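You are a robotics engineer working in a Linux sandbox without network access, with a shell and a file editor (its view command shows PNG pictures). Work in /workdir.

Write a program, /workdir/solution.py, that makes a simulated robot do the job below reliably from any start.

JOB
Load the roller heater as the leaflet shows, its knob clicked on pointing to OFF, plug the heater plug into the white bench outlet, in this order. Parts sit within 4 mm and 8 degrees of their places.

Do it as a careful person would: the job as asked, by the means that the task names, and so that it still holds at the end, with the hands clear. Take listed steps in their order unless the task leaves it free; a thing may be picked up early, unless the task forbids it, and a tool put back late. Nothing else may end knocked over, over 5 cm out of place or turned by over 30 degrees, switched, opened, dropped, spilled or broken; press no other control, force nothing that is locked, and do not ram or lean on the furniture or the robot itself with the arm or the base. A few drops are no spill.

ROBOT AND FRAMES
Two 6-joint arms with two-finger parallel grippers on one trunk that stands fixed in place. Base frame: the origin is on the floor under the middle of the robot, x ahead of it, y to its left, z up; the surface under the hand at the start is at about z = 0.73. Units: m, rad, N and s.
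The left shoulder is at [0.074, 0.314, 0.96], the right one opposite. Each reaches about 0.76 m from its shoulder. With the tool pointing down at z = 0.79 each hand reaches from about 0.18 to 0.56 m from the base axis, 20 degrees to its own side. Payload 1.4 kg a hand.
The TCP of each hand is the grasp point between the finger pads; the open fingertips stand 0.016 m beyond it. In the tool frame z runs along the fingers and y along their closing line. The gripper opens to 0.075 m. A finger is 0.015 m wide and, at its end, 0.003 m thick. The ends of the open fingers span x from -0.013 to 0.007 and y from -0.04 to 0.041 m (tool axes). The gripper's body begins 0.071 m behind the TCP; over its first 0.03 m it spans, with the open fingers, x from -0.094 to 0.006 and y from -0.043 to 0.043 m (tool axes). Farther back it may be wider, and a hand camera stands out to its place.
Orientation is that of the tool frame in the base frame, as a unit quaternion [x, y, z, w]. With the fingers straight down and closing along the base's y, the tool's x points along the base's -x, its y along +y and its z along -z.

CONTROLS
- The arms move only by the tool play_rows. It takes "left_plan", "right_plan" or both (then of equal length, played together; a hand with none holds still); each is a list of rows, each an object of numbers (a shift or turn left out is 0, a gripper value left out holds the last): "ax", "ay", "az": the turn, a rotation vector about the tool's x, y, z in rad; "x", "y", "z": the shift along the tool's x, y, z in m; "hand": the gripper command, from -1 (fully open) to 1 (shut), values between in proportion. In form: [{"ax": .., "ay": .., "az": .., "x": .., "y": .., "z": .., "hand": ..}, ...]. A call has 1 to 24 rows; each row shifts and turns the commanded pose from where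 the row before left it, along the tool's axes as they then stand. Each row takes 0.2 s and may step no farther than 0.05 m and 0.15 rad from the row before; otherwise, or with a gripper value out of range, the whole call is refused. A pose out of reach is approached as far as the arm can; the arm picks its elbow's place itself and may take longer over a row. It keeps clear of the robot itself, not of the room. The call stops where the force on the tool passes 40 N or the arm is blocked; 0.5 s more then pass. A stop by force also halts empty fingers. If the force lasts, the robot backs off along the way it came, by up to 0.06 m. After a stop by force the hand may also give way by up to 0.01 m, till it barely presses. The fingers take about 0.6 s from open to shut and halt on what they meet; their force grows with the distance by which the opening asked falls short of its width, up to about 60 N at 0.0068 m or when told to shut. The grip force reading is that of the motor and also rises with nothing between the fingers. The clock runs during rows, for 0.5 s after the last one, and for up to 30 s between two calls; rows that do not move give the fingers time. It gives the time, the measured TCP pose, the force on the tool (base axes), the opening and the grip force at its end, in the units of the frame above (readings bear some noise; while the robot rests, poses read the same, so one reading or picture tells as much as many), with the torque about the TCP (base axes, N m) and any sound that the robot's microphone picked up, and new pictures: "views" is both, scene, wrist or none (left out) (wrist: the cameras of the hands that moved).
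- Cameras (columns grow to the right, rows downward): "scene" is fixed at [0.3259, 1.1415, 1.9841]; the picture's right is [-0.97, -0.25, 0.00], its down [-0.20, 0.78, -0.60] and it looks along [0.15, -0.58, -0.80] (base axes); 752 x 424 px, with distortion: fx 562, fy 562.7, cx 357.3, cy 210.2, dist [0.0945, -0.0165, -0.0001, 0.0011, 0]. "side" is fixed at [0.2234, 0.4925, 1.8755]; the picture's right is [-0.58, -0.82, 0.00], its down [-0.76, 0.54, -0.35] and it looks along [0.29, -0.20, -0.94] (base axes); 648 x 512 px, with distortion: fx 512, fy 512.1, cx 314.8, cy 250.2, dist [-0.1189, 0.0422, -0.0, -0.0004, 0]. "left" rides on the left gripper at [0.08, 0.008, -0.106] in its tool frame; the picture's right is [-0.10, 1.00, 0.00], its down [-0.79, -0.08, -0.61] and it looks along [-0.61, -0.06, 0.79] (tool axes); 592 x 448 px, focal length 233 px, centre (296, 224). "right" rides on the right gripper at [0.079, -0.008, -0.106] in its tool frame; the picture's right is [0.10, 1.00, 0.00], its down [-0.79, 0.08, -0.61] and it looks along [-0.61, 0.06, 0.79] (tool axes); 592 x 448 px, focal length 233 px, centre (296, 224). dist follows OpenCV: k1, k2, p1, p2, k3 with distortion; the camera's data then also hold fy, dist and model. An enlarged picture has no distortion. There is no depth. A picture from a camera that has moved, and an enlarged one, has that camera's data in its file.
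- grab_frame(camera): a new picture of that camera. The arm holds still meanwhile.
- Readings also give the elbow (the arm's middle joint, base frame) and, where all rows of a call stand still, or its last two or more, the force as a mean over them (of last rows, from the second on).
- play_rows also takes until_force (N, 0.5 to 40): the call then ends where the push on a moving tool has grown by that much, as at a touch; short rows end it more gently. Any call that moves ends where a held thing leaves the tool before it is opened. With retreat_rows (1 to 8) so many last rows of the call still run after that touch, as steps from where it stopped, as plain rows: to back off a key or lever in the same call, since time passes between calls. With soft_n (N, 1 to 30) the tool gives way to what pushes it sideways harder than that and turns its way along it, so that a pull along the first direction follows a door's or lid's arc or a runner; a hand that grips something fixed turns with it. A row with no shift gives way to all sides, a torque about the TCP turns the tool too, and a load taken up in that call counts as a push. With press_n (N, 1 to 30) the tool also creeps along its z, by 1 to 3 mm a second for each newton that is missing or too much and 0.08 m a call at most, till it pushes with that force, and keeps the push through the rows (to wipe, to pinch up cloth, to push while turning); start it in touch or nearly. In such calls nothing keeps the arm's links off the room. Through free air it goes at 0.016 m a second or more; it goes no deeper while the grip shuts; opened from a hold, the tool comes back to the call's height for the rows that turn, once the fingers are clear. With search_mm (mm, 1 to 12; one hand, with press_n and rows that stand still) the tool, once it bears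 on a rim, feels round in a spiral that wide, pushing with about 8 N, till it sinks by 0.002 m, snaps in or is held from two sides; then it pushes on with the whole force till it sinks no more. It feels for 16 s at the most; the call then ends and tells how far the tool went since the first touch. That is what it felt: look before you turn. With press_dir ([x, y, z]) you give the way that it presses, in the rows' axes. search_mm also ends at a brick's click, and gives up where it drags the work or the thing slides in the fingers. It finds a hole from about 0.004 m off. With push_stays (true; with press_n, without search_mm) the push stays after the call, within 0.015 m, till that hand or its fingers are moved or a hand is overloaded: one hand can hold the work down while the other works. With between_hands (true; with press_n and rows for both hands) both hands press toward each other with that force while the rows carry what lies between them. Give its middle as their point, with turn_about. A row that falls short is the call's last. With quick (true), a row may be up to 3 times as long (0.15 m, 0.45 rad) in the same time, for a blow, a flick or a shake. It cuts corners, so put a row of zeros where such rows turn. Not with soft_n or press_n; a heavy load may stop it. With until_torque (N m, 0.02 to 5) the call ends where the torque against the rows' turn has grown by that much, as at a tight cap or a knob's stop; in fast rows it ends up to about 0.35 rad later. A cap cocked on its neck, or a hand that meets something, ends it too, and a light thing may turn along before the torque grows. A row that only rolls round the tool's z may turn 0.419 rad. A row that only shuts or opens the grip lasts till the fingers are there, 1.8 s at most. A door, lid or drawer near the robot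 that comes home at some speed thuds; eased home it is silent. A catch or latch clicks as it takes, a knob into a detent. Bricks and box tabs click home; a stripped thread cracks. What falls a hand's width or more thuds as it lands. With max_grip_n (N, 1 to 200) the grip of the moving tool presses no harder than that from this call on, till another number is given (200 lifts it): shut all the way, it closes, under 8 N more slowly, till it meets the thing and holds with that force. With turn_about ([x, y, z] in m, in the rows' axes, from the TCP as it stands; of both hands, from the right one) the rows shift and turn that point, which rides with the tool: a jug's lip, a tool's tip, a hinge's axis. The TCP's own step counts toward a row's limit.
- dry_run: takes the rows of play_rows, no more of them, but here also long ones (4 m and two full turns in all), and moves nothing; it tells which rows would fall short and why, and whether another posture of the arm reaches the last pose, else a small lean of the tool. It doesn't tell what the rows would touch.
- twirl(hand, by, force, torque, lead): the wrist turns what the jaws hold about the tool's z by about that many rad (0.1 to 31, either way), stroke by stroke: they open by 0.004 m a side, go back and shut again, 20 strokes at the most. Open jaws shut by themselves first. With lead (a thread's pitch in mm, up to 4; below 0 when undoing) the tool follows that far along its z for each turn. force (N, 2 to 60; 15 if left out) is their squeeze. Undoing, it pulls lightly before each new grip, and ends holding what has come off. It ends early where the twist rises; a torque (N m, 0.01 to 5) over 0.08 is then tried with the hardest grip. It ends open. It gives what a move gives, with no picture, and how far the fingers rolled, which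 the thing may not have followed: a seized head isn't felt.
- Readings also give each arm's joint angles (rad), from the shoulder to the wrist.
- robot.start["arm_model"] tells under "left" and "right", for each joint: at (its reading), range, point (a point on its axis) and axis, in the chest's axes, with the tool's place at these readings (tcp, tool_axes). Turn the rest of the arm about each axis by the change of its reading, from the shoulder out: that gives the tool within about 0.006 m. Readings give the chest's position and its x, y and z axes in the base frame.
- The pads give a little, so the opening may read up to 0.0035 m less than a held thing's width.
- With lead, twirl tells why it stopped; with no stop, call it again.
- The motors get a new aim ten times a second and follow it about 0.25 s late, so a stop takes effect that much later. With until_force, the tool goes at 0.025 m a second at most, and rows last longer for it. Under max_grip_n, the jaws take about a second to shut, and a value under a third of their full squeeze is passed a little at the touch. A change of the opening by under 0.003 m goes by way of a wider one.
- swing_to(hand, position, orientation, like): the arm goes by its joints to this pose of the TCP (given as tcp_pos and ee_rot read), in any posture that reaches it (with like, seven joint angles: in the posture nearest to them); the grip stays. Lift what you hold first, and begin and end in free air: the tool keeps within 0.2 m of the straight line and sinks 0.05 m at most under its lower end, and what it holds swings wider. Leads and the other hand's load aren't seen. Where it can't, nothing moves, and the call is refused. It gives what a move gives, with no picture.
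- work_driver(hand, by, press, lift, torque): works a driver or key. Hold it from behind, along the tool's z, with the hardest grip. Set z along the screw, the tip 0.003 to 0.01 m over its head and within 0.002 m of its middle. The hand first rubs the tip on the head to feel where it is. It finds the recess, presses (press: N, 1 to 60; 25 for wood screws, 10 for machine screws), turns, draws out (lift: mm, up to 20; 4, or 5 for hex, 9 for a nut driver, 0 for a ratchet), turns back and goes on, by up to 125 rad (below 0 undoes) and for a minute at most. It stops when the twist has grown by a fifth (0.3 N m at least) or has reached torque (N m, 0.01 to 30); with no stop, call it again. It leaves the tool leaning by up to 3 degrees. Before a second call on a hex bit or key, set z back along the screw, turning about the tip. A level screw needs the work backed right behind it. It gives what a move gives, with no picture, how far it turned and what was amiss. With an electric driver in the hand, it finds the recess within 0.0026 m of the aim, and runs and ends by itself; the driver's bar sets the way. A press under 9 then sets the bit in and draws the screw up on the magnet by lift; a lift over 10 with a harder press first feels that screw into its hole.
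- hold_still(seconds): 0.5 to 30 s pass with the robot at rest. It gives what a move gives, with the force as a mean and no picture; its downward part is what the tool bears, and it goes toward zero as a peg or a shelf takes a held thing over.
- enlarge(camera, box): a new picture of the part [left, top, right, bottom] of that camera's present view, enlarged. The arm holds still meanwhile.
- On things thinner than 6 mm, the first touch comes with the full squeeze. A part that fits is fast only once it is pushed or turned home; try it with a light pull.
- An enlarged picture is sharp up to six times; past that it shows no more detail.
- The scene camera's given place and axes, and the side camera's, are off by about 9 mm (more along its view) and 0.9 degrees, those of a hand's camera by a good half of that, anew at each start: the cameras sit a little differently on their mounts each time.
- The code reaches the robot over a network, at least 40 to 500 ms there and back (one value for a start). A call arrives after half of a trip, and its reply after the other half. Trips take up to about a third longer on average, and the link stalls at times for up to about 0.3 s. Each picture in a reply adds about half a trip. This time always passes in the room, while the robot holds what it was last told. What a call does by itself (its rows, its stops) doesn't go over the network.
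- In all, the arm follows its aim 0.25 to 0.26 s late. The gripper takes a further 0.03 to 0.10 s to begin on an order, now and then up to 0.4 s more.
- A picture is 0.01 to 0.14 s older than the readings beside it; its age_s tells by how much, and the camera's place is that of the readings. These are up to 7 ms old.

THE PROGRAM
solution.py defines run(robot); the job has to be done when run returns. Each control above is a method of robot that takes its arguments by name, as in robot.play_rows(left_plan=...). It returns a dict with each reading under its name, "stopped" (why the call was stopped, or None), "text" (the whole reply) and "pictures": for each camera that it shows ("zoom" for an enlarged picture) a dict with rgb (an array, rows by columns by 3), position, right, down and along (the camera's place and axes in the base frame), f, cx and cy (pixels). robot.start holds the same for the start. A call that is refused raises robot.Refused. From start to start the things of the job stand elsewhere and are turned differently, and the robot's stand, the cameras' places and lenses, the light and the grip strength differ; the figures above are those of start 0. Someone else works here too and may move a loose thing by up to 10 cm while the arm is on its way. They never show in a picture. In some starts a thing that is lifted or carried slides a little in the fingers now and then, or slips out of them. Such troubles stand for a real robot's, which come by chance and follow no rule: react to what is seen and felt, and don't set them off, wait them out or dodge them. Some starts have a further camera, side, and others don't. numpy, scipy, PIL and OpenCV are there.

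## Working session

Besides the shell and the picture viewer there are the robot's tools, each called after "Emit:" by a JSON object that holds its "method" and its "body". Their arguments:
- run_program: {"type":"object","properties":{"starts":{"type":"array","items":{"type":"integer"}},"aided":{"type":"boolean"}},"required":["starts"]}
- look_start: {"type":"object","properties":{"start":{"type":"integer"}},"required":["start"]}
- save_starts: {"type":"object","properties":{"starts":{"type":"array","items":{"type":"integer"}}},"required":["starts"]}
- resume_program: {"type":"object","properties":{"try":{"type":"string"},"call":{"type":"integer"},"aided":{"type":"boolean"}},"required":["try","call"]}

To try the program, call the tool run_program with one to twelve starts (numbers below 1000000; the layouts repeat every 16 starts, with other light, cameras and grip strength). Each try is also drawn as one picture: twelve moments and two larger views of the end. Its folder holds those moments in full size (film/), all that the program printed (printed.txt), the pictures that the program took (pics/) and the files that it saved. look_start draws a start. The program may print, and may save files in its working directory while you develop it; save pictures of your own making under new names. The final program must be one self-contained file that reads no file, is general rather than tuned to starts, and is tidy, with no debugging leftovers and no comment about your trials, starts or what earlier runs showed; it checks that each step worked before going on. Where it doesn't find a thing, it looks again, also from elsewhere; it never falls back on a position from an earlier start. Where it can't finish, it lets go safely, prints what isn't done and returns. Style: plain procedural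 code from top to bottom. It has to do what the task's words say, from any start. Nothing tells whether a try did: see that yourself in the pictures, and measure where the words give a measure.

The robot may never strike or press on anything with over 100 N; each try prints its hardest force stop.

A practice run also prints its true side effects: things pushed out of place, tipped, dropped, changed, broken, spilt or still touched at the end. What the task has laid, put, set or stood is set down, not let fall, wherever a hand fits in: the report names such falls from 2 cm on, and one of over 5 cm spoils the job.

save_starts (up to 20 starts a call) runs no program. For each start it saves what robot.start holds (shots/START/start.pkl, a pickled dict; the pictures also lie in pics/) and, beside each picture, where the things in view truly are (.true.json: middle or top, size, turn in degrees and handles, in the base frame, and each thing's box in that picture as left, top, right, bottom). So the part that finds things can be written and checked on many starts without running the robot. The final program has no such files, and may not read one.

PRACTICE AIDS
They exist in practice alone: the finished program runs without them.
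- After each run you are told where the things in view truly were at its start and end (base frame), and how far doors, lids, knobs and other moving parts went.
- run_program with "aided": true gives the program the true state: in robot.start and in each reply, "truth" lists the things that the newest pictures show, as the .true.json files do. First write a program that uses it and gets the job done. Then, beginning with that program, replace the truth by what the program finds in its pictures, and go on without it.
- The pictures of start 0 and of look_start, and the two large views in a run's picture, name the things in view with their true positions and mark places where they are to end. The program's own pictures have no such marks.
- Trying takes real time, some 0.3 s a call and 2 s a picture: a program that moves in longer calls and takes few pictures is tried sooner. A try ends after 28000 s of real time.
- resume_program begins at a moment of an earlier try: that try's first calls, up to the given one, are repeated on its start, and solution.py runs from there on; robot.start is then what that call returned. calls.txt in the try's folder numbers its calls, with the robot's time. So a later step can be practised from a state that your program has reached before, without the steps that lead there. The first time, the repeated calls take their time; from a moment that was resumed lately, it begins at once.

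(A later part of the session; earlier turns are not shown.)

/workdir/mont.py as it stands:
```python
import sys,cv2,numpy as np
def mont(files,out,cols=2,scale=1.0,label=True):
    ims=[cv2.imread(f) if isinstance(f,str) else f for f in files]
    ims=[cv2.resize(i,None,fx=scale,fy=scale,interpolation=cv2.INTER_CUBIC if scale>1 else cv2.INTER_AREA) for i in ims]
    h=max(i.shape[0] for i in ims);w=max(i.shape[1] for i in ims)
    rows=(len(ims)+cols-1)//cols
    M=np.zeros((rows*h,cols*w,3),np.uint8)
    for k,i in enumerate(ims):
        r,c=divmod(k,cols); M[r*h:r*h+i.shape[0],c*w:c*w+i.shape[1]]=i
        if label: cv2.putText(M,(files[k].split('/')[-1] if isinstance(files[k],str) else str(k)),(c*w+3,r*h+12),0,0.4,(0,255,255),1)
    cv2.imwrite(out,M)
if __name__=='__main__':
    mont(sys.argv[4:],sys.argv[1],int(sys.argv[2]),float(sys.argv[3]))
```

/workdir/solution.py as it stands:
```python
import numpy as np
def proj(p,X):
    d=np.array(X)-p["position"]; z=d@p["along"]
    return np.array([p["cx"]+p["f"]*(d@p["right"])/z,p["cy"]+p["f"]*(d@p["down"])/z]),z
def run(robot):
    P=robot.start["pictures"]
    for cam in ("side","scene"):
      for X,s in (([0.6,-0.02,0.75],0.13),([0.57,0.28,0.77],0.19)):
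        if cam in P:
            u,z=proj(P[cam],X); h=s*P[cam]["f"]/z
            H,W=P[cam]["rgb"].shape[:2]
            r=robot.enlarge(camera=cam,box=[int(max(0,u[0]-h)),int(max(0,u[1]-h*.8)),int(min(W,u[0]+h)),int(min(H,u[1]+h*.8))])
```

View /workdir/tmp/a.png

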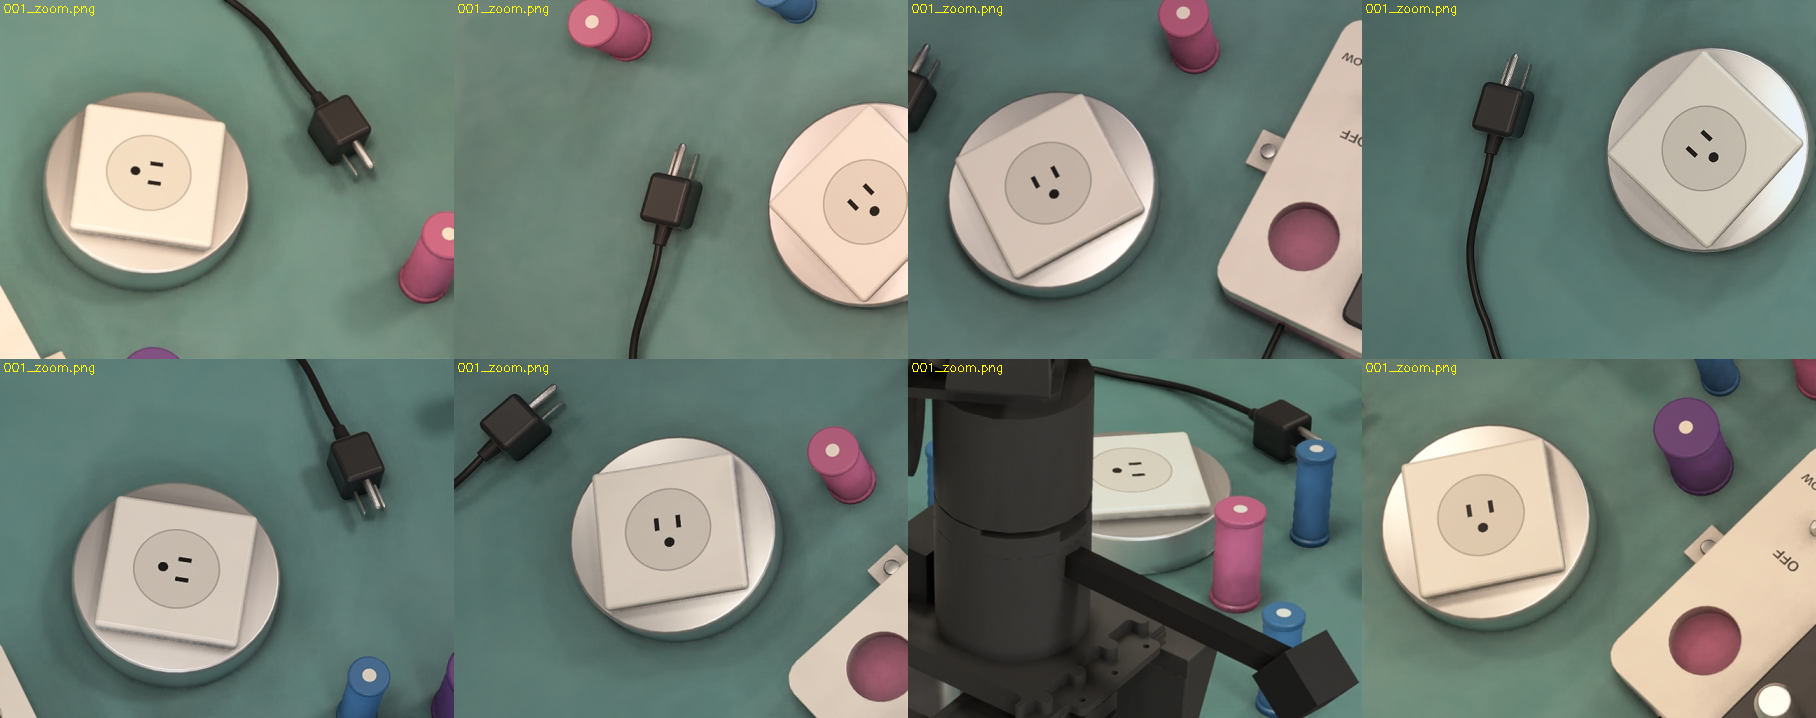

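```bash
cd /workdir; cat > kin.py <<'EOF'
import numpy as np
from scipy.spatial.transform import Rotation as Rot
IDX=[0,1,3,4,5,6]
def rodr(v):
    v=np.asarray(v,float); a=np.linalg.norm(v)
    if a<1e-12: return np.eye(3)
    x,y,z=v/a; K=np.array([[0,-z,y],[z,0,-x],[-y,x,0]])
    return np.eye(3)+np.sin(a)*K+(1-np.cos(a))*K@K
def rotvec(R): return Rot.from_matrix(R).as_rotvec()
def make_arm(start,h):
    m=start["arm_model"][h]; c=np.array(start["chest position"])
    return dict(at=np.array(m["at"])[IDX],lim=np.array(m["range"])[IDX],pt=np.array(m["point"])[IDX]+c,ax=np.array([np.array(a)/np.linalg.norm(a) for a in np.array(m["axis"])[IDX]]),tcp=np.array(m["tcp"])+c,R=Rot.from_matrix(np.array(m["tool_axes"]).T).as_matrix())
def fk(A,q,full=False):
    R=np.eye(3);t=np.zeros(3);P=[];X=[]
    for i in range(6):
        P.append(R@A["pt"][i]+t);X.append(R@A["ax"][i])
        Ri=rodr(A["ax"][i]*(q[i]-A["at"][i]))
        t=t+R@(A["pt"][i]-Ri@A["pt"][i]);R=R@Ri
    p=R@A["tcp"]+t;R=R@A["R"]
    return (p,R,np.array(P),np.array(X)) if full else (p,R)
def toolR(head,pitch):
    return rodr([0,0,head])@rodr([0,-pitch,0])@np.diag([-1.,1,-1])
EOF
python3 - <<'EOF'
import pickle,numpy as np
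from kin import *
np.set_printoptions(precision=4,suppress=True,linewidth=200)
for s in (0,1,5):
  d=pickle.load(open(f'shots/{s}/start.pkl','rb'))
  for h in ('left','right'):
    A=make_arm(d,h)
    p,R,P,X=fk(A,[0,0,np.pi/2,0,np.pi/2,0],True)
    print(s,h,p,R.round(3).tolist()); 
    if s==0: print(np.hstack([P,X]))
print(toolR(0,.5))
EOF
```

```text
0 left [0.5651 0.3002 1.2401] [[-0.0, -0.0, 1.0], [-0.0, 1.0, 0.0], [-1.0, -0.0, -0.0]]
[[ 0.0598  0.3001  0.9192  0.      0.     -1.    ]
 [ 0.0798  0.3     0.9601 -0.0001  1.      0.    ]
 [ 0.0797  0.3001  1.2241 -0.0001  1.      0.    ]
 [ 0.3248  0.3001  1.2841 -0.0001  1.     -0.    ]
 [ 0.3988  0.3001  1.3236  0.0001  0.      1.    ]
 [ 0.4341  0.3001  1.2841 -1.     -0.0001  0.0001]]
0 right [ 0.5651 -0.2999  1.24  ] [[-0.0, -0.0, 1.0], [-0.0, 1.0, 0.0], [-1.0, -0.0, -0.0]]
[[ 0.0598 -0.2999  0.9192  0.      0.      1.    ]
 [ 0.0798 -0.2998  0.9601 -0.0001  1.      0.    ]
 [ 0.0798 -0.2998  1.2241 -0.0001  1.     -0.    ]
 [ 0.3248 -0.2999  1.2841 -0.0001  1.     -0.    ]
 [ 0.3988 -0.2999  1.3235 -0.0001  0.0001 -1.    ]
 [ 0.4341 -0.2998  1.2841  1.      0.0001 -0.0001]]
1 left [0.565  0.2999 1.2402] [[-0.0, -0.0, 1.0], [0.0, 1.0, 0.0], [-1.0, 0.0, -0.0]]
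1 right [ 0.5651 -0.3     1.2402] [[0.0, -0.0, 1.0], [-0.0, 1.0, 0.0], [-1.0, -0.0, 0.0]]
5 left [0.5652 0.3001 1.2399] [[-0.0, -0.0, 1.0], [0.0, 1.0, 0.0], [-1.0, 0.0, -0.0]]
5 right [ 0.5651 -0.2999  1.2399] [[-0.0, 0.0, 1.0], [0.0, 1.0, -0.0], [-1.0, 0.0, -0.0]]
[[-0.8776  0.      0.4794]
 [ 0.      1.      0.    ]
 [-0.4794  0.     -0.8776]]
```

```bash
cd /workdir; cat > lib0.py <<'EOF'
import pickle
LOG=[]
class S: pass
def pose_of(r,h): return np.array(r[h+"_tcp_pos"]),Rot.from_quat(r[h+"_ee_rot"]).as_matrix()
def init(robot):
    S.robot=robot; S.cmd={h:pose_of(robot.start,h) for h in("left","right")}; S.last=robot.start
def rows_to(h,p,R,step=.04,astep=.12,hand=None):
    p0,R0=S.cmd[h]; w=rotvec(R0.T@R); d=np.array(p)-p0
    n=int(max(1,np.ceil(np.linalg.norm(d)/step),np.ceil(np.linalg.norm(w)/astep)))
    rows=[];Rk=R0
    for k in range(n):
        t=Rk.T@d/n
        rows.append(dict(x=t[0],y=t[1],z=t[2],ax=w[0]/n,ay=w[1]/n,az=w[2]/n))
        if hand is not None: rows[-1]["hand"]=hand
        Rk=Rk@rodr(w/n)
    return [{k:float(v) for k,v in r.items()} for r in rows]
def go(h,p,R=None,tag="",step=.04,hand=None,**kw):
    if R is None: R=S.cmd[h][1]
    rows=rows_to(h,p,R,step,hand=hand)
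    while rows:
        r=S.robot.play_rows(**{h+"_plan":rows[:24]},**kw); rows=rows[24:]
    S.cmd[h]=(np.array(p,float),R); S.last=r
    pm,Rm=pose_of(r,h)
    print(tag,h,"t",r["time_s"],"cmd",np.round(p,4),"err mm",np.round((pm-p)*1e3,1),"deg",np.round(np.degrees(rotvec(Rm@R.T)),2),"F",r[h+"_wrist_force"],"gap",r[h+"_finger_gap"],r["stopped"])
    LOG.append(dict(tag=tag,hand=h,cmd=S.cmd[h],r=r))
    return r
def snap(cam,box=None,tag=""):
    r=S.robot.enlarge(camera=cam,box=box) if box else S.robot.grab_frame(camera=cam)
    LOG.append(dict(tag=tag,cam=cam,box=box,r=r,state=S.last))
    return r["pictures"]["zoom" if box else cam]
def save(): pickle.dump(LOG,open("log.pkl","wb"))
def proj(p,X):
    d=np.array(X)-p["position"]; z=d@p["along"]
    return np.array([p["cx"]+p["f"]*(d@p["right"])/z,p["cy"]+p["f"]*(d@p["down"])/z]),z
def zoom_at(cam,X,s,p=None,tag=""):
    p=p or S.robot.start["pictures"][cam]
    u,z=proj(p,X); h=s*p["f"]/z; H,W=p["rgb"].shape[:2]
    return snap(cam,[int(max(0,u[0]-h)),int(max(0,u[1]-h*H/W)),int(min(W,u[0]+h)),int(min(H,u[1]+h*H/W))],tag)
D=np.radians
EOF
cat > exp.py <<'EOF'
def run(robot):
    init(robot)
    print([a for a in dir(robot) if not a.startswith('_')])
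    for k in range(3): r=go("left",S.cmd["left"][0],tag="zero")
    print(r["text"]); print(r.keys())
    go("left",[.45,.27,.95],toolR(0,0),"far")
    for k in range(2): go("left",S.cmd["left"][0],tag="zero")
    snap("left")
    go("left",[.5,.27,.92],toolR(0,D(20)),"far")
    print(robot.grab_frame(camera="left")["text"])
    snap("left",[148,60,444,284])
    p=np.array([.52,.27,.87])
    go("left",p,toolR(0,D(30)),"far")
    snap("left"); snap("left",[148,60,444,284])
    for ax in range(3):
        for s in [1]*6+[-1]*12+[1]*6:
            p=p.copy();p[ax]+=s*.001
            go("left",p,tag="step%d"%ax)
    go("left",p,hand=1);go("left",p);snap("left"); snap("left",[222,168,370,280])
    go("left",p,hand=0);go("left",p);snap("left"); snap("left",[222,168,370,280])
    go("left",[.45,.2,1.0],toolR(0,0),hand=-1)
    go("right",[.45,-.15,1.0],toolR(D(90),D(50)))
    snap("right")
    go("left",[.45,.1,1.1],toolR(0,0),hand=-1)
    snap("right"); snap("right",[148,112,444,336])
    go("left",[.45,.1,1.1],toolR(D(-90),0),hand=-1)
    snap("right"); snap("right",[148,112,444,336])
    save()
EOF
cat kin.py lib0.py exp.py > solution.py
```

```text
(no output)
```

Emit:
{"method": "run_program", "body": {"starts": [0]}}

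```text
start 0: the program ran to its end; ended at 124 s after 102 calls; force stops 0; side effects: none; picture: runs/005_start0/film.png
truly, at the start (base frame, m): large heated roller middle [0.477, 0.337, 0.761], turned -142.0 degrees; large heated roller middle [0.433, 0.075, 0.761], turned -24.0 degrees; large heated roller middle [0.508, 0.097, 0.761], turned -69.0 degrees; large heated roller middle [0.436, -0.225, 0.761], turned 172.0 degrees; medium heated roller middle [0.479, -0.094, 0.761], turned 158.0 degrees; medium heated roller middle [0.441, 0.292, 0.761], turned 103.0 degrees; medium heated roller middle [0.376, 0.279, 0.761], turned 64.0 degrees; medium heated roller middle [0.454, 0.406, 0.761], turned -67.0 degrees; small heated roller middle [0.417, 0.215, 0.761], turned -25.0 degrees; small heated roller middle [0.397, -0.074, 0.761], turned -104.0 degrees; small heated roller middle [0.34, 0.004, 0.761], turned -75.0 degrees; small heated roller middle [0.335, -0.125, 0.761], turned 124.0 degrees; small heated roller middle [0.365, 0.099, 0.761], turned 174.0 degrees; roller pin pot middle [0.486, 0.692, 0.752], turned 125.0 degrees; clear roller cover middle [0.648, 0.608, 0.779], turned -100.0 degrees; heat knob middle [0.381, 0.443, 0.739], turned 22.0 degrees
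truly, at the end (base frame, m): large heated roller middle [0.477, 0.337, 0.761], turned -142.0 degrees; large heated roller middle [0.433, 0.075, 0.761], turned -24.0 degrees; large heated roller middle [0.508, 0.097, 0.761], turned -69.0 degrees; large heated roller middle [0.436, -0.225, 0.761], turned 172.0 degrees; medium heated roller middle [0.479, -0.094, 0.761], turned 158.0 degrees; medium heated roller middle [0.441, 0.292, 0.761], turned 103.0 degrees; medium heated roller middle [0.376, 0.279, 0.761], turned 64.0 degrees; medium heated roller middle [0.454, 0.406, 0.761], turned -67.0 degrees; small heated roller middle [0.417, 0.215, 0.761], turned -25.0 degrees; small heated roller middle [0.397, -0.074, 0.761], turned -104.0 degrees; small heated roller middle [0.34, 0.004, 0.761], turned -75.0 degrees; small heated roller middle [0.335, -0.125, 0.761], turned 124.0 degrees; small heated roller middle [0.365, 0.099, 0.761], turned 174.0 degrees; roller pin pot middle [0.486, 0.692, 0.752], turned 125.0 degrees; clear roller cover middle [0.648, 0.608, 0.779], turned -100.0 degrees; heat knob middle [0.381, 0.443, 0.739], turned 22.0 degrees
[-0.1, -0.4, -0.5] gap 0.0748 None
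step2 left t 87.8 cmd [0.52  0.27  0.869] err mm [-0.1 -0.8  2.6] deg [-0.22 -0.02 -0.06] F [0.5, 1.0, -0.4] gap 0.0748 None
step2 left t 89.0 cmd [0.52  0.27  0.868] err mm [ 0.  -0.7  2.9] deg [-0.22 -0.13 -0.06] F [0.7, -0.4, 1.0] gap 0.0748 None
step2 left t 90.2 cmd [0.52  0.27  0.867] err mm [ 0.3 -1.1  3.1] deg [-0.22 -0.27 -0.06] F [0.4, -0.5, 0.1] gap 0.0748 None
step2 left t 91.3 cmd [0.52  0.27  0.866] err mm [ 0.6 -0.6  3.8] deg [-0.22 -0.27 -0.06] F [0.4, -0.3, 0.8] gap 0.0748 None
step2 left t 92.6 cmd [0.52  0.27  0.865] err mm [ 0.6 -0.7  4.8] deg [-0.22 -0.27 -0.06] F [0.7, 0.3, 1.2] gap 0.0748 None
step2 left t 93.8 cmd [0.52  0.27  0.864] err mm [ 1.4 -0.6  4.6] deg [-0.11 -0.27 -0.03] F [-0.2, -0.2, -0.2] gap 0.0748 None
step2 left t 94.9 cmd [0.52  0.27  0.865] err mm [ 0.6 -0.5  3. ] deg [-0.11 -0.27 -0.03] F [1.1, -0.3, -0.2] gap 0.0748 None
step2 left t 96.1 cmd [0.52  0.27  0.866] err mm [ 0.6 -0.5  2.1] deg [-0.11 -0.27 -0.03] F [0.5, 0.8, -0.5] gap 0.0748 None
step2 left t 97.2 cmd [0.52  0.27  0.867] err mm [ 0.3 -1.   0.7] deg [-0.19 -0.13 -0.17] F [-0.6, -0.2, -0.3] gap 0.0748 None
step2 left t 98.4 cmd [0.52  0.27  0.868] err mm [ 0.3 -0.1  0.4] deg [-0.11 -0.13 -0.03] F [2.0, -0.2, -0.4] gap 0.0748 None
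step2 left t 99.6 cmd [0.52  0.27  0.869] err mm [-0.1 -1.5 -1. ] deg [-0.19 -0.02 -0.17] F [-1.7, 0.7, 0.1] gap 0.0748 None
step2 left t 100.8 cmd [0.52 0.27 0.87] err mm [-0.2 -0.7 -2.3] deg [-0.22 -0.02 -0.06] F [0.4, -1.0, 0.1] gap 0.0748 None
 left t 102.6 cmd [0.52 0.27 0.87] err mm [-0.8 -0.4 -2.4] deg [-0.11  0.2  -0.03] F [-0.2, -0.8, -0.2] gap 0.0 None
 left t 103.8 cmd [0.52 0.27 0.87] err mm [-0.8 -0.4 -2.3] deg [-0.11  0.2  -0.03] F [0.3, 0.2, -0.6] gap 0.0 None
 left t 106.6 cmd [0.52 0.27 0.87] err mm [-1.3 -0.9 -1.7] deg [ 0.03  0.34 -0.11] F [2.2, -0.3, -0.8] gap 0.0381 None
 left t 107.8 cmd [0.52 0.27 0.87] err mm [-1.3 -0.4 -1.9] deg [-0.08  0.34 -0.14] F [0.0, 0.1, -0.2] gap 0.0381 None
 left t 111.4 cmd [0.45 0.2  1.  ] err mm [  8.8   9.8 -13.4] deg [ 0.34 -4.24  0.  ] F [-2.3, 1.0, -1.5] gap 0.0748 None
 right t 115.4 cmd [ 0.45 -0.15  1.  ] err mm [-2.4  0.   0.7] deg [-0.24 -0.25 -0.03] F [-3.2, 0.6, -0.7] gap 0.0751 None
 left t 117.3 cmd [0.45 0.1  1.1 ] err mm [   6.2  106.9 -115.3] deg [ 0.23 -3.67 -0.23] F [0.5, -0.3, 0.6] gap 0.0748 None
 left t 122.5 cmd [0.45 0.1  1.1 ] err mm [   7.2  104.8 -115.3] deg [-0.08 -3.65  0.65] F [5.1, -1.3, 1.4] gap 0.0748 None
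```

```bash
cd /workdir; d=$(ls -d runs/* | tail -1); ls $d $d/pics | tr '\n' ' '; cut -c1-170 $d/printed.txt
```

```text
runs/005_start0: calls.txt film film.png log.pkl pics printed.txt solution.py  runs/005_start0/pics: 000_left.json 000_left.png 000_right.json 000_right.png 000_scene.json 000_scene.png 000_side.json 000_side.png 008_left.json 008_left.png 010_left.json 010_left.png 011_zoom.json 011_zoom.png 014_left.json 014_left.png 015_zoom.json 015_zoom.png 105_left.json 105_left.png 106_zoom.json 106_zoom.png 109_left.json 109_left.png 111_zoom.json 111_zoom.png 115_right.json 115_right.png 117_right.json 117_right.png 118_zoom.json 118_zoom.png 121_right.json 121_right.png 122_zoom.json 122_zoom.png ['Refused', 'start']
zero left t 1.1 cmd [0.2119 0.5017 0.9879] err mm [ 0.  -0.1  0. ] deg [0. 0. 0.] F [0.4, 0.2, -0.7] gap 0.0748 None
zero left t 2.3 cmd [0.2119 0.5017 0.9879] err mm [ 0.  -0.1  0. ] deg [0. 0. 0.] F [-0.2, -0.8, 0.1] gap 0.0748 None
zero left t 3.4 cmd [0.2119 0.5017 0.9879] err mm [ 0.  -0.1  0. ] deg [0. 0. 0.] F [0.0, 0.6, 0.3] gap 0.0748 None
time_s: 3.4
left_tcp_pos: [0.2119, 0.5016, 0.9879]
left_ee_rot: [-0.003, 1.0, -0.006, -0.009]
left_wrist_force: [0.0, 0.6, 0.3]
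left_mean force: [0.07, 0.05, -0.07]
left_moment: [-0.02, -0.01, -0.01]
left_finger_gap: 0.0748
left_grasp_force: 0.1
left_joint angles: [-0.799, 0.054, 0.0, 1.742, 1.367, 1.574, -0.792]
left_elbow: [0.0851, 0.3231, 1.2241]
right_tcp_pos: [0.2667, -0.064, 1.0175]
right_ee_rot: [0.0, 1.0, 0.001, 0.004]
right_wrist_force: [-0.1, 0.2, 0.5]
right_mean force: [-0.13, -0.15, -0.06]
right_moment: [0.01, 0.0, -0.01]
right_finger_gap: 0.0751
right_grasp_force: 0.1
right_joint angles: [0.757, 0.284, 0.0, 1.347, 1.503, 1.574, 0.757]
right_elbow: [0.1293, -0.2339, 1.2106]
left joints allow a turn about the tool's z of: [1.222, -2.967]
chest position: [-0.0002, 0.0001, 0.9601]
chest axes: [[1.0, 0.0, 0.0], [0.0, 1.0, 0.0], [0.0, 0.0, 1.0]]
dict_keys(['stopped', 'text', 'time_s', 'left_tcp_pos', 'left_ee_rot', 'left_wrist_force', 'left_mean force', 'left_moment', 'left_finger_gap', 'left_grasp_force', 'left_
far left t 6.3 cmd [0.45 0.27 0.95] err mm [-0.7 -1.4  2. ] deg [-0.23 -0.46 -0.34] F [2.8, -0.2, 1.4] gap 0.0748 None
zero left t 7.5 cmd [0.45 0.27 0.95] err mm [-0.9 -1.2  1.7] deg [-0.34 -0.34 -0.34] F [-0.6, 0.7, 0.3] gap 0.0748 None
zero left t 8.7 cmd [0.45 0.27 0.95] err mm [-0.9 -1.2  1.7] deg [-0.34 -0.34 -0.34] F [0.5, -0.9, -0.2] gap 0.0748 None
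far left t 10.9 cmd [0.5  0.27 0.92] err mm [ 1.3 -1.5 -1.2] deg [-0.47  0.19  0.03] F [3.4, -0.8, 1.1] gap 0.0748 None
taken
far left t 13.8 cmd [0.52 0.27 0.87] err mm [ 0.6 -1.5 -0.4] deg [-0.36  0.2   0.02] F [1.1, -0.6, 1.1] gap 0.0748 None
step0 left t 16.4 cmd [0.521 0.27  0.87 ] err mm [-0.4 -1.  -0.3] deg [-0.47  0.34 -0.01] F [0.9, 0.0, -0.3] gap 0.0748 None
step0 left t 17.6 cmd [0.522 0.27  0.87 ] err mm [-1.2 -1.3 -0.1] deg [-0.47  0.34 -0.01] F [-0.9, 0.1, 0.2] gap 0.0748 None
step0 left t 18.8 cmd [0.523 0.27  0.87 ] err mm [-2.  -1.2  0.1] deg [-0.47  0.2  -0.01] F [-3.4, -0.1, -0.5] gap 0.0748 None
step0 left t 20.0 cmd [0.524 0.27  0.87 ] err mm [ 0.  -1.2  2.8] deg [-0.47 -0.27 -0.01] F [-1.2, 0.3, -0.5] gap 0.0748 None
step0 left t 21.2 cmd [0.525 0.27  0.87 ] err mm [-0.8 -0.6  2.2] deg [-0.47 -0.27 -0.01] F [-1.0, 0.2, -0.6] gap 0.0748 None
step0 left t 22.4 cmd [0.526 0.27  0.87 ] err mm [-0.2 -1.1  1.6] deg [-0.47 -0.27 -0.01] F [-1.0, -0.5, 0.4] gap 0.0748 None
step0 left t 23.5 cmd [0.525 0.27  0.87 ] err mm [ 0.8 -1.1  1.7] deg [-0.47 -0.27 -0.01] F [-0.9, -0.2, -0.4] gap 0.0748 None
step0 left t 24.7 cmd [0.524 0.27  0.87 ] err mm [ 1.7 -1.2  1.7] deg [-0.47 -0.27 -0.01] F [0.4, 0.0, 0.5] gap 0.0748 None
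step0 left t 25.9 cmd [0.523 0.27  0.87 ] err mm [ 1.5 -0.4  0.7] deg [-0.36 -0.02  0.02] F [2.6, -0.5, -0.5] gap 0.0748 None
step0 left t 27.1 cmd [0.522 0.27  0.87 ] err mm [ 0.8 -1.3 -0.4] deg [-0.33  0.2  -0.09] F [1.6, -0.8, 0.3] gap 0.0748 None
step0 left t 28.2 cmd [0.521 0.27  0.87 ] err mm [ 0.6 -0.8 -1. ] deg [-0.36  0.34  0.02] F [2.2, -0.3, -0.5] gap 0.0748 None
step0 left t 29.4 cmd [0.52 0.27 0.87] err mm [-0.1 -0.9 -1.5] deg [-0.33  0.45 -0.09] F [0.3, 0.6, -0.5] gap 0.0748 None
step0 left t 30.6 cmd [0.519 0.27  0.87 ] err mm [ 0.  -0.7 -1.3] deg [-0.36  0.45  0.02] F [1.0, -0.3, -1.2] gap 0.0748 None
step0 left t 31.8 cmd [0.518 0.27  0.87 ] err mm [ 0.2 -1.  -2.2] deg [-0.33  0.57 -0.09] F [1.8, 0.2, 0.3] gap 0.0748 None
step0 left t 33.0 cmd [0.517 0.27  0.87 ] err mm [-1.  -0.9 -1.7] deg [-0.33  0.57 -0.09] F [1.2, -0.1, -0.1] gap 0.0748 None
step0 left t 34.2 cmd [0.516 0.27  0.87 ] err mm [-1.2 -1.2 -1.7] deg [-0.33  0.57 -0.09] F [2.4, -0.5, 0.4] gap 0.0748 None
step0 left t 35.5 cmd [0.515 0.27  0.87 ] err mm [-1.  -1.  -1.9] deg [-0.3   0.68 -0.2 ] F [1.4, -0.7, 1.0] gap 0.0748 None
step0 left t 36.6 cmd [0.514 0.27  0.87 ] err mm [-1.4 -0.2 -1.7] deg [-0.33  0.68 -0.09] F [1.6, 0.0, 0.4] gap 0.0748 None
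step0 left t 37.9 cmd [0.515 0.27  0.87 ] err mm [-2.2 -1.  -2. ] deg [-0.3   0.68 -0.2 ] F [-2.6, 0.6, 0.0] gap 0.0748 None
step0 left t 39.0 cmd [0.516 0.27  0.87 ] err mm [-3.3 -0.1 -1.9] deg [-0.33  0.68 -0.09] F [0.1, 0.5, -0.3] gap 0.0748 None
step0 left t 40.3 cmd [0.517 0.27  0.87 ] err mm [-3.3 -0.6 -0.7] deg [-0.33  0.45 -0.09] F [-1.2, 0.5, -0.8] gap 0.0748 None
step0 left t 41.5 cmd [0.518 0.27  0.87 ] err mm [-1.7 -1.1  0.2] deg [-0.3   0.34 -0.2 ] F [-2.8, 0.5, 0.2] gap 0.0748 None
step0 left t 42.7 cmd [0.519 0.27  0.87 ] err mm [-1.2 -0.6  1.3] deg [-0.33  0.09 -0.09] F [-0.8, -0.6, 0.0] gap 0.0748 None
step0 left t 43.9 cmd [0.52 0.27 0.87] err mm [-0.8 -1.5  1.7] deg [-0.3  -0.02 -0.2 ] F [-3.4, 0.5, -1.0] gap 0.0748 None
step1 left t 45.0 cmd [0.52  0.271 0.87 ] err mm [-0.9 -1.1  0.8] deg [-0.36 -0.02  0.02] F [-1.7, -1.0, 0.1] gap 0.0748 None
step1 left t 46.2 cmd [0.52  0.272 0.87 ] err mm [-0.7 -1.6  1.3] deg [-0.33 -0.02 -0.09] F [-0.9, -0.5, -0.5] gap 0.0748 None
step1 left t 47.4 cmd [0.52  0.273 0.87 ] err mm [-0.5 -1.9  1.2] deg [-0.22 -0.02 -0.06] F [-0.6, -0.4, -1.1] gap 0.0748 None
step1 left t 48.6 cmd [0.52  0.274 0.87 ] err mm [-0.7 -1.8  1.3] deg [-0.22 -0.02 -0.06] F [-0.1, -0.3, 0.1] gap 0.0748 None
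step1 left t 49.8 cmd [0.52  0.275 0.87 ] err mm [-0.3 -1.9  1.1] deg [-0.11 -0.02 -0.03] F [0.1, -0.7, 0.0] gap 0.0748 None
step1 left t 50.9 cmd [0.52  0.276 0.87 ] err mm [-0.4 -1.7  1.1] deg [-0.11 -0.02 -0.03] F [-0.3, -0.4, -0.5] gap 0.0748 None
step1 left t 52.1 cmd [0.52  0.275 0.87 ] err mm [-0.4 -1.1  1. ] deg [-0.14 -0.02  0.08] F [-0.8, 0.4, 0.4] gap 0.0748 None
step1 left t 53.3 cmd [0.52  0.274 0.87 ] err mm [-0.3 -0.6  0.9] deg [-0.22 -0.02 -0.06] F [-2.2, -0.5, 0.8] gap 0.0748 None
step1 left t 54.5 cmd [0.52  0.273 0.87 ] err mm [-0.4  0.1  1.3] deg [-0.22 -0.02 -0.06] F [-0.4, -0.6, -1.4] gap 0.0748 None
step1 left t 55.7 cmd [0.52  0.272 0.87 ] err mm [-0.4  0.7  1.2] deg [-0.22 -0.02 -0.06] F [-1.0, -0.8, 0.3] gap 0.0748 None
step1 left t 57.0 cmd [0.52  0.271 0.87 ] err mm [-0.7  0.3  1.2] deg [-0.19 -0.02 -0.17] F [-1.0, 0.0, -0.3] gap 0.0748 None
step1 left t 58.1 cmd [0.52 0.27 0.87] err mm [-0.6  1.3  1.2] deg [-0.19 -0.02 -0.17] F [-0.1, 0.5, 0.1] gap 0.0748 None
step1 left t 59.3 cmd [0.52  0.269 0.87 ] err mm [-0.7  1.   1.2] deg [-0.3  -0.02 -0.2 ] F [-1.9, 0.1, 0.5] gap 0.0748 None
step1 left t 60.5 cmd [0.52  0.268 0.87 ] err mm [-0.6  0.3  1.2] deg [-0.3  -0.02 -0.2 ] F [-1.1, 0.3, 0.3] gap 0.0748 None
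step1 left t 61.7 cmd [0.52  0.267 0.87 ] err mm [-0.8  0.8  1.5] deg [-0.3  -0.02 -0.2 ] F [-1.3, 1.2, -0.7] gap 0.0748 None
step1 left t 62.9 cmd [0.52  0.266 0.87 ] err mm [-0.2  0.4  1. ] deg [-0.3  -0.02 -0.2 ] F [-0.8, -0.5, -0.9] gap 0.0748 None
step1 left t 64.0 cmd [0.52  0.265 0.87 ] err mm [-0.4 -0.2  1.1] deg [-0.38 -0.02 -0.34] F [-0.8, 0.2, -0.8] gap 0.0748 None
step1 left t 65.2 cmd [0.52  0.264 0.87 ] err mm [-0.3 -0.1  0.9] deg [-0.38 -0.13 -0.34] F [-0.1, 0.3, -0.5] gap 0.0748 None
step1 left t 66.4 cmd [0.52  0.265 0.87 ] err mm [ 0.  -0.2  0.9] deg [-0.3  -0.02 -0.2 ] F [-0.8, 0.1, 1.2] gap 0.0748 None
step1 left t 67.6 cmd [0.52  0.266 0.87 ] err mm [ 0.  -1.2  1. ] deg [-0.3  -0.13 -0.2 ] F [-1.1, 0.4, -0.7] gap 0.0748 None
step1 left t 68.8 cmd [0.52  0.267 0.87 ] err mm [-0.1 -1.1  1.1] deg [-0.33 -0.13 -0.09] F [-2.0, 0.2, 0.0] gap 0.0748 None
step1 left t 70.0 cmd [0.52  0.268 0.87 ] err mm [-0.1 -2.1  1.1] deg [-0.33 -0.13 -0.09] F [-0.3, 0.0, -0.4] gap 0.0748 None
step1 left t 71.1 cmd [0.52  0.269 0.87 ] err mm [ 0.1 -0.9  1.3] deg [-0.22 -0.13 -0.06] F [-0.3, -1.1, 0.2] gap 0.0748 None
step1 left t 72.3 cmd [0.52 0.27 0.87] err mm [ 0.2 -1.2  1. ] deg [-0.11 -0.13 -0.03] F [0.0, -0.3, 1.2] gap 0.0748 None
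step2 left t 73.5 cmd [0.52  0.27  0.871] err mm [ 0.2 -1.2  0. ] deg [-0.11 -0.13 -0.03] F [0.2, -0.1, 0.0] gap 0.0748 None
step2 left t 74.6 cmd [0.52  0.27  0.872] err mm [ 0.2 -0.7 -1.1] deg [-0.11 -0.02 -0.03] F [-3.2, 0.3, -0.8] gap 0.0748 None
step2 left t 75.8 cmd [0.52  0.27  0.873] err mm [ 0.1 -0.9 -1.9] deg [-0.22 -0.13 -0.06] F [0.2, 0.0, 0.2] gap 0.0748 None
step2 left t 77.0 cmd [0.52  0.27  0.874] err mm [-1.  -0.6 -2.9] deg [-0.22  0.2  -0.06] F [-0.6, -0.5, -1.1] gap 0.0748 None
step2 left t 78.2 cmd [0.52  0.27  0.875] err mm [-1.1 -0.4 -3.6] deg [-0.11  0.34 -0.03] F [-0.3, -0.9, 0.1] gap 0.0748 None
step2 left t 79.4 cmd [0.52  0.27  0.876] err mm [-1.3 -0.3 -4.5] deg [-0.11  0.34 -0.03] F [0.1, -0.7, -0.6] gap 0.0748 None
step2 left t 80.6 cmd [0.52  0.27  0.875] err mm [-1.2 -0.6 -3.5] deg [-0.11  0.34 -0.03] F [-0.2, -0.1, 0.5] gap 0.0748 None
step2 left t 81.8 cmd [0.52  0.27  0.874] err mm [-1.2 -0.7 -2.5] deg [-0.22  0.34 -0.06] F [-0.7, -0.1, -0.5] gap 0.0748 None
step2 left t 82.9 cmd [0.52  0.27  0.873] err mm [-1.2 -0.8 -1.5] deg [-0.22  0.34 -0.06] F [-0.8, 0.8, 0.3] gap 0.0748 None
step2 left t 84.1 cmd [0.52  0.27  0.872] err mm [-1.2 -0.8 -0.5] deg [-0.22  0.34 -0.06] F [-0.7, -0.1, 0.4] gap 0.0748 None
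step2 left t 85.4 cmd [0.52  0.27  0.871] err mm [-1.  -0.8  0.6] deg [-0.19  0.2  -0.17] F [-0.6, -0.1, -0.3] gap 0.0748 None
step2 left t 86.6 cmd [0.52 0.27 0.87] err mm [-0.6 -0.8  1.5] deg [-0.19  0.09 -0.17] F [-0.1, -0.4, -0.5] gap 0.0748 None
step2 left t 87.8 cmd [0.52  0.27  0.869] err mm [-0.1 -0.8  2.6] deg [-0.22 -0.02 -0.06] F [0.5, 1.0, -0.4] gap 0.0748 None
step2 left t 89.0 cmd [0.52  0.27  0.868] err mm [ 0.  -0.7  2.9] deg [-0.22 -0.13 -0.06] F [0.7, -0.4, 1.0] gap 0.0748 None
step2 left t 90.2 cmd [0.52  0.27  0.867] err mm [ 0.3 -1.1  3.1] deg [-0.22 -0.27 -0.06] F [0.4, -0.5, 0.1] gap 0.0748 None
step2 left t 91.3 cmd [0.52  0.27  0.866] err mm [ 0.6 -0.6  3.8] deg [-0.22 -0.27 -0.06] F [0.4, -0.3, 0.8] gap 0.0748 None
step2 left t 92.6 cmd [0.52  0.27  0.865] err mm [ 0.6 -0.7  4.8] deg [-0.22 -0.27 -0.06] F [0.7, 0.3, 1.2] gap 0.0748 None
step2 left t 93.8 cmd [0.52  0.27  0.864] err mm [ 1.4 -0.6  4.6] deg [-0.11 -0.27 -0.03] F [-0.2, -0.2, -0.2] gap 0.0748 None
step2 left t 94.9 cmd [0.52  0.27  0.865] err mm [ 0.6 -0.5  3. ] deg [-0.11 -0.27 -0.03] F [1.1, -0.3, -0.2] gap 0.0748 None
step2 left t 96.1 cmd [0.52  0.27  0.866] err mm [ 0.6 -0.5  2.1] deg [-0.11 -0.27 -0.03] F [0.5, 0.8, -0.5] gap 0.0748 None
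step2 left t 97.2 cmd [0.52  0.27  0.867] err mm [ 0.3 -1.   0.7] deg [-0.19 -0.13 -0.17] F [-0.6, -0.2, -0.3] gap 0.0748 None
step2 left t 98.4 cmd [0.52  0.27  0.868] err mm [ 0.3 -0.1  0.4] deg [-0.11 -0.13 -0.03] F [2.0, -0.2, -0.4] gap 0.0748 None
step2 left t 99.6 cmd [0.52  0.27  0.869] err mm [-0.1 -1.5 -1. ] deg [-0.19 -0.02 -0.17] F [-1.7, 0.7, 0.1] gap 0.0748 None
step2 left t 100.8 cmd [0.52 0.27 0.87] err mm [-0.2 -0.7 -2.3] deg [-0.22 -0.02 -0.06] F [0.4, -1.0, 0.1] gap 0.0748 None
 left t 102.6 cmd [0.52 0.27 0.87] err mm [-0.8 -0.4 -2.4] deg [-0.11  0.2  -0.03] F [-0.2, -0.8, -0.2] gap 0.0 None
 left t 103.8 cmd [0.52 0.27 0.87] err mm [-0.8 -0.4 -2.3] deg [-0.11  0.2  -0.03] F [0.3, 0.2, -0.6] gap 0.0 None
 left t 106.6 cmd [0.52 0.27 0.87] err mm [-1.3 -0.9 -1.7] deg [ 0.03  0.34 -0.11] F [2.2, -0.3, -0.8] gap 0.0381 None
 left t 107.8 cmd [0.52 0.27 0.87] err mm [-1.3 -0.4 -1.9] deg [-0.08  0.34 -0.14] F [0.0, 0.1, -0.2] gap 0.0381 None
 left t 111.4 cmd [0.45 0.2  1.  ] err mm [  8.8   9.8 -13.4] deg [ 0.34 -4.24  0.  ] F [-2.3, 1.0, -1.5] gap 0.0748 None
 right t 115.4 cmd [ 0.45 -0.15  1.  ] err mm [-2.4  0.   0.7] deg [-0.24 -0.25 -0.03] F [-3.2, 0.6, -0.7] gap 0.0751 None
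 left t 117.3 cmd [0.45 0.1  1.1 ] err mm [   6.2  106.9 -115.3] deg [ 0.23 -3.67 -0.23] F [0.5, -0.3, 0.6] gap 0.0748 None
 left t 122.5 cmd [0.45 0.1  1.1 ] err mm [   7.2  104.8 -115.3] deg [-0.08 -3.65  0.65] F [5.1, -1.3, 1.4] gap 0.0748 None
```

```bash
cd /workdir; P=runs/005_start0/pics; python3 mont.py tmp/a.png 3 1 $P/008_left.png $P/010_left.png $P/011_zoom.png $P/014_left.png $P/015_zoom.png $P/105_left.png $P/106_zoom.png $P/109_left.png $P/111_zoom.png;  python3 mont.py tmp/b.png 3 1 $P/115_right.png $P/117_right.png $P/121_right.png
```

```text
(no output)
```

View /workdir/tmp/a.png

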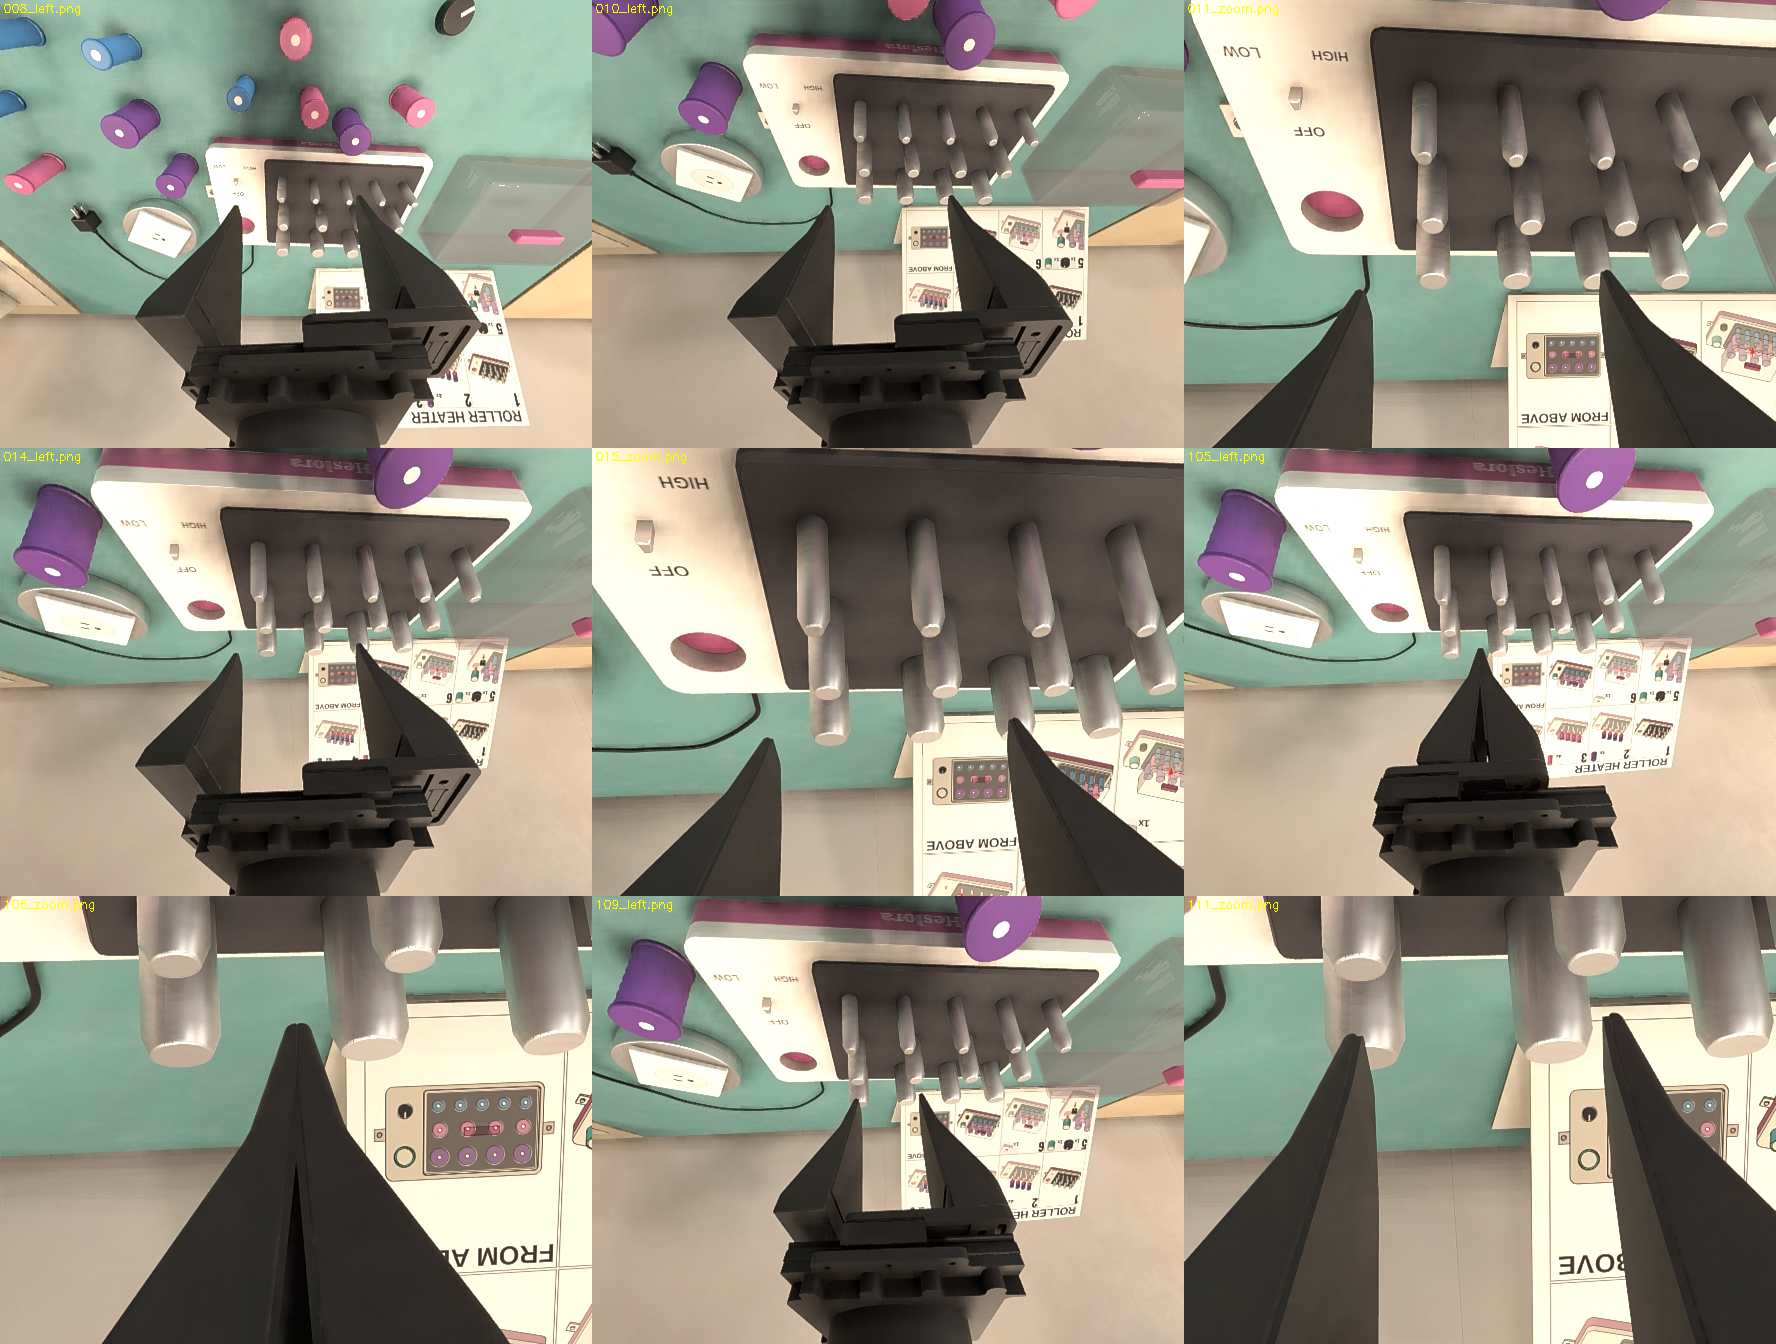

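View /workdir/tmp/b.png

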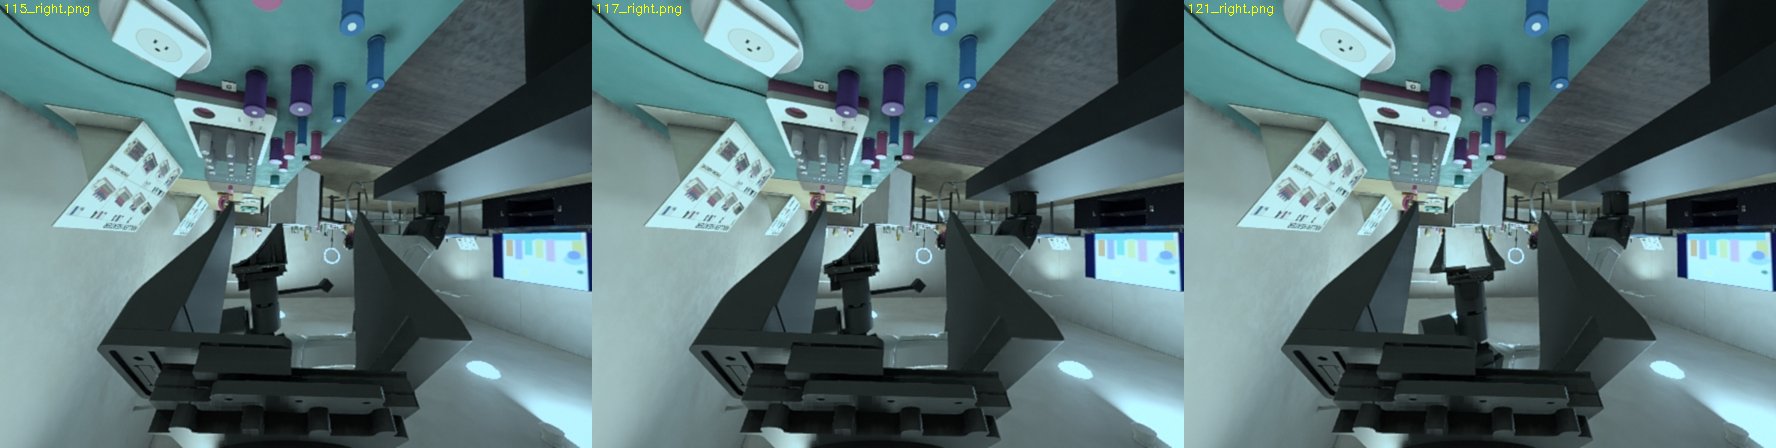

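```bash
cd /workdir; P=runs/005_start0/pics; python3 - <<'EOF'
import cv2,numpy as np
from mont import mont
P='runs/005_start0/pics/'
ims=[]
for f in ('118_zoom.png','122_zoom.png'):
    i=cv2.imread(P+f)[::-1,::-1][0:260,130:490]
    ims.append((255*(i/255.)**.55).astype(np.uint8))
mont(ims,'tmp/a.png',2,2.4)
EOF
```

```text
(no output)
```

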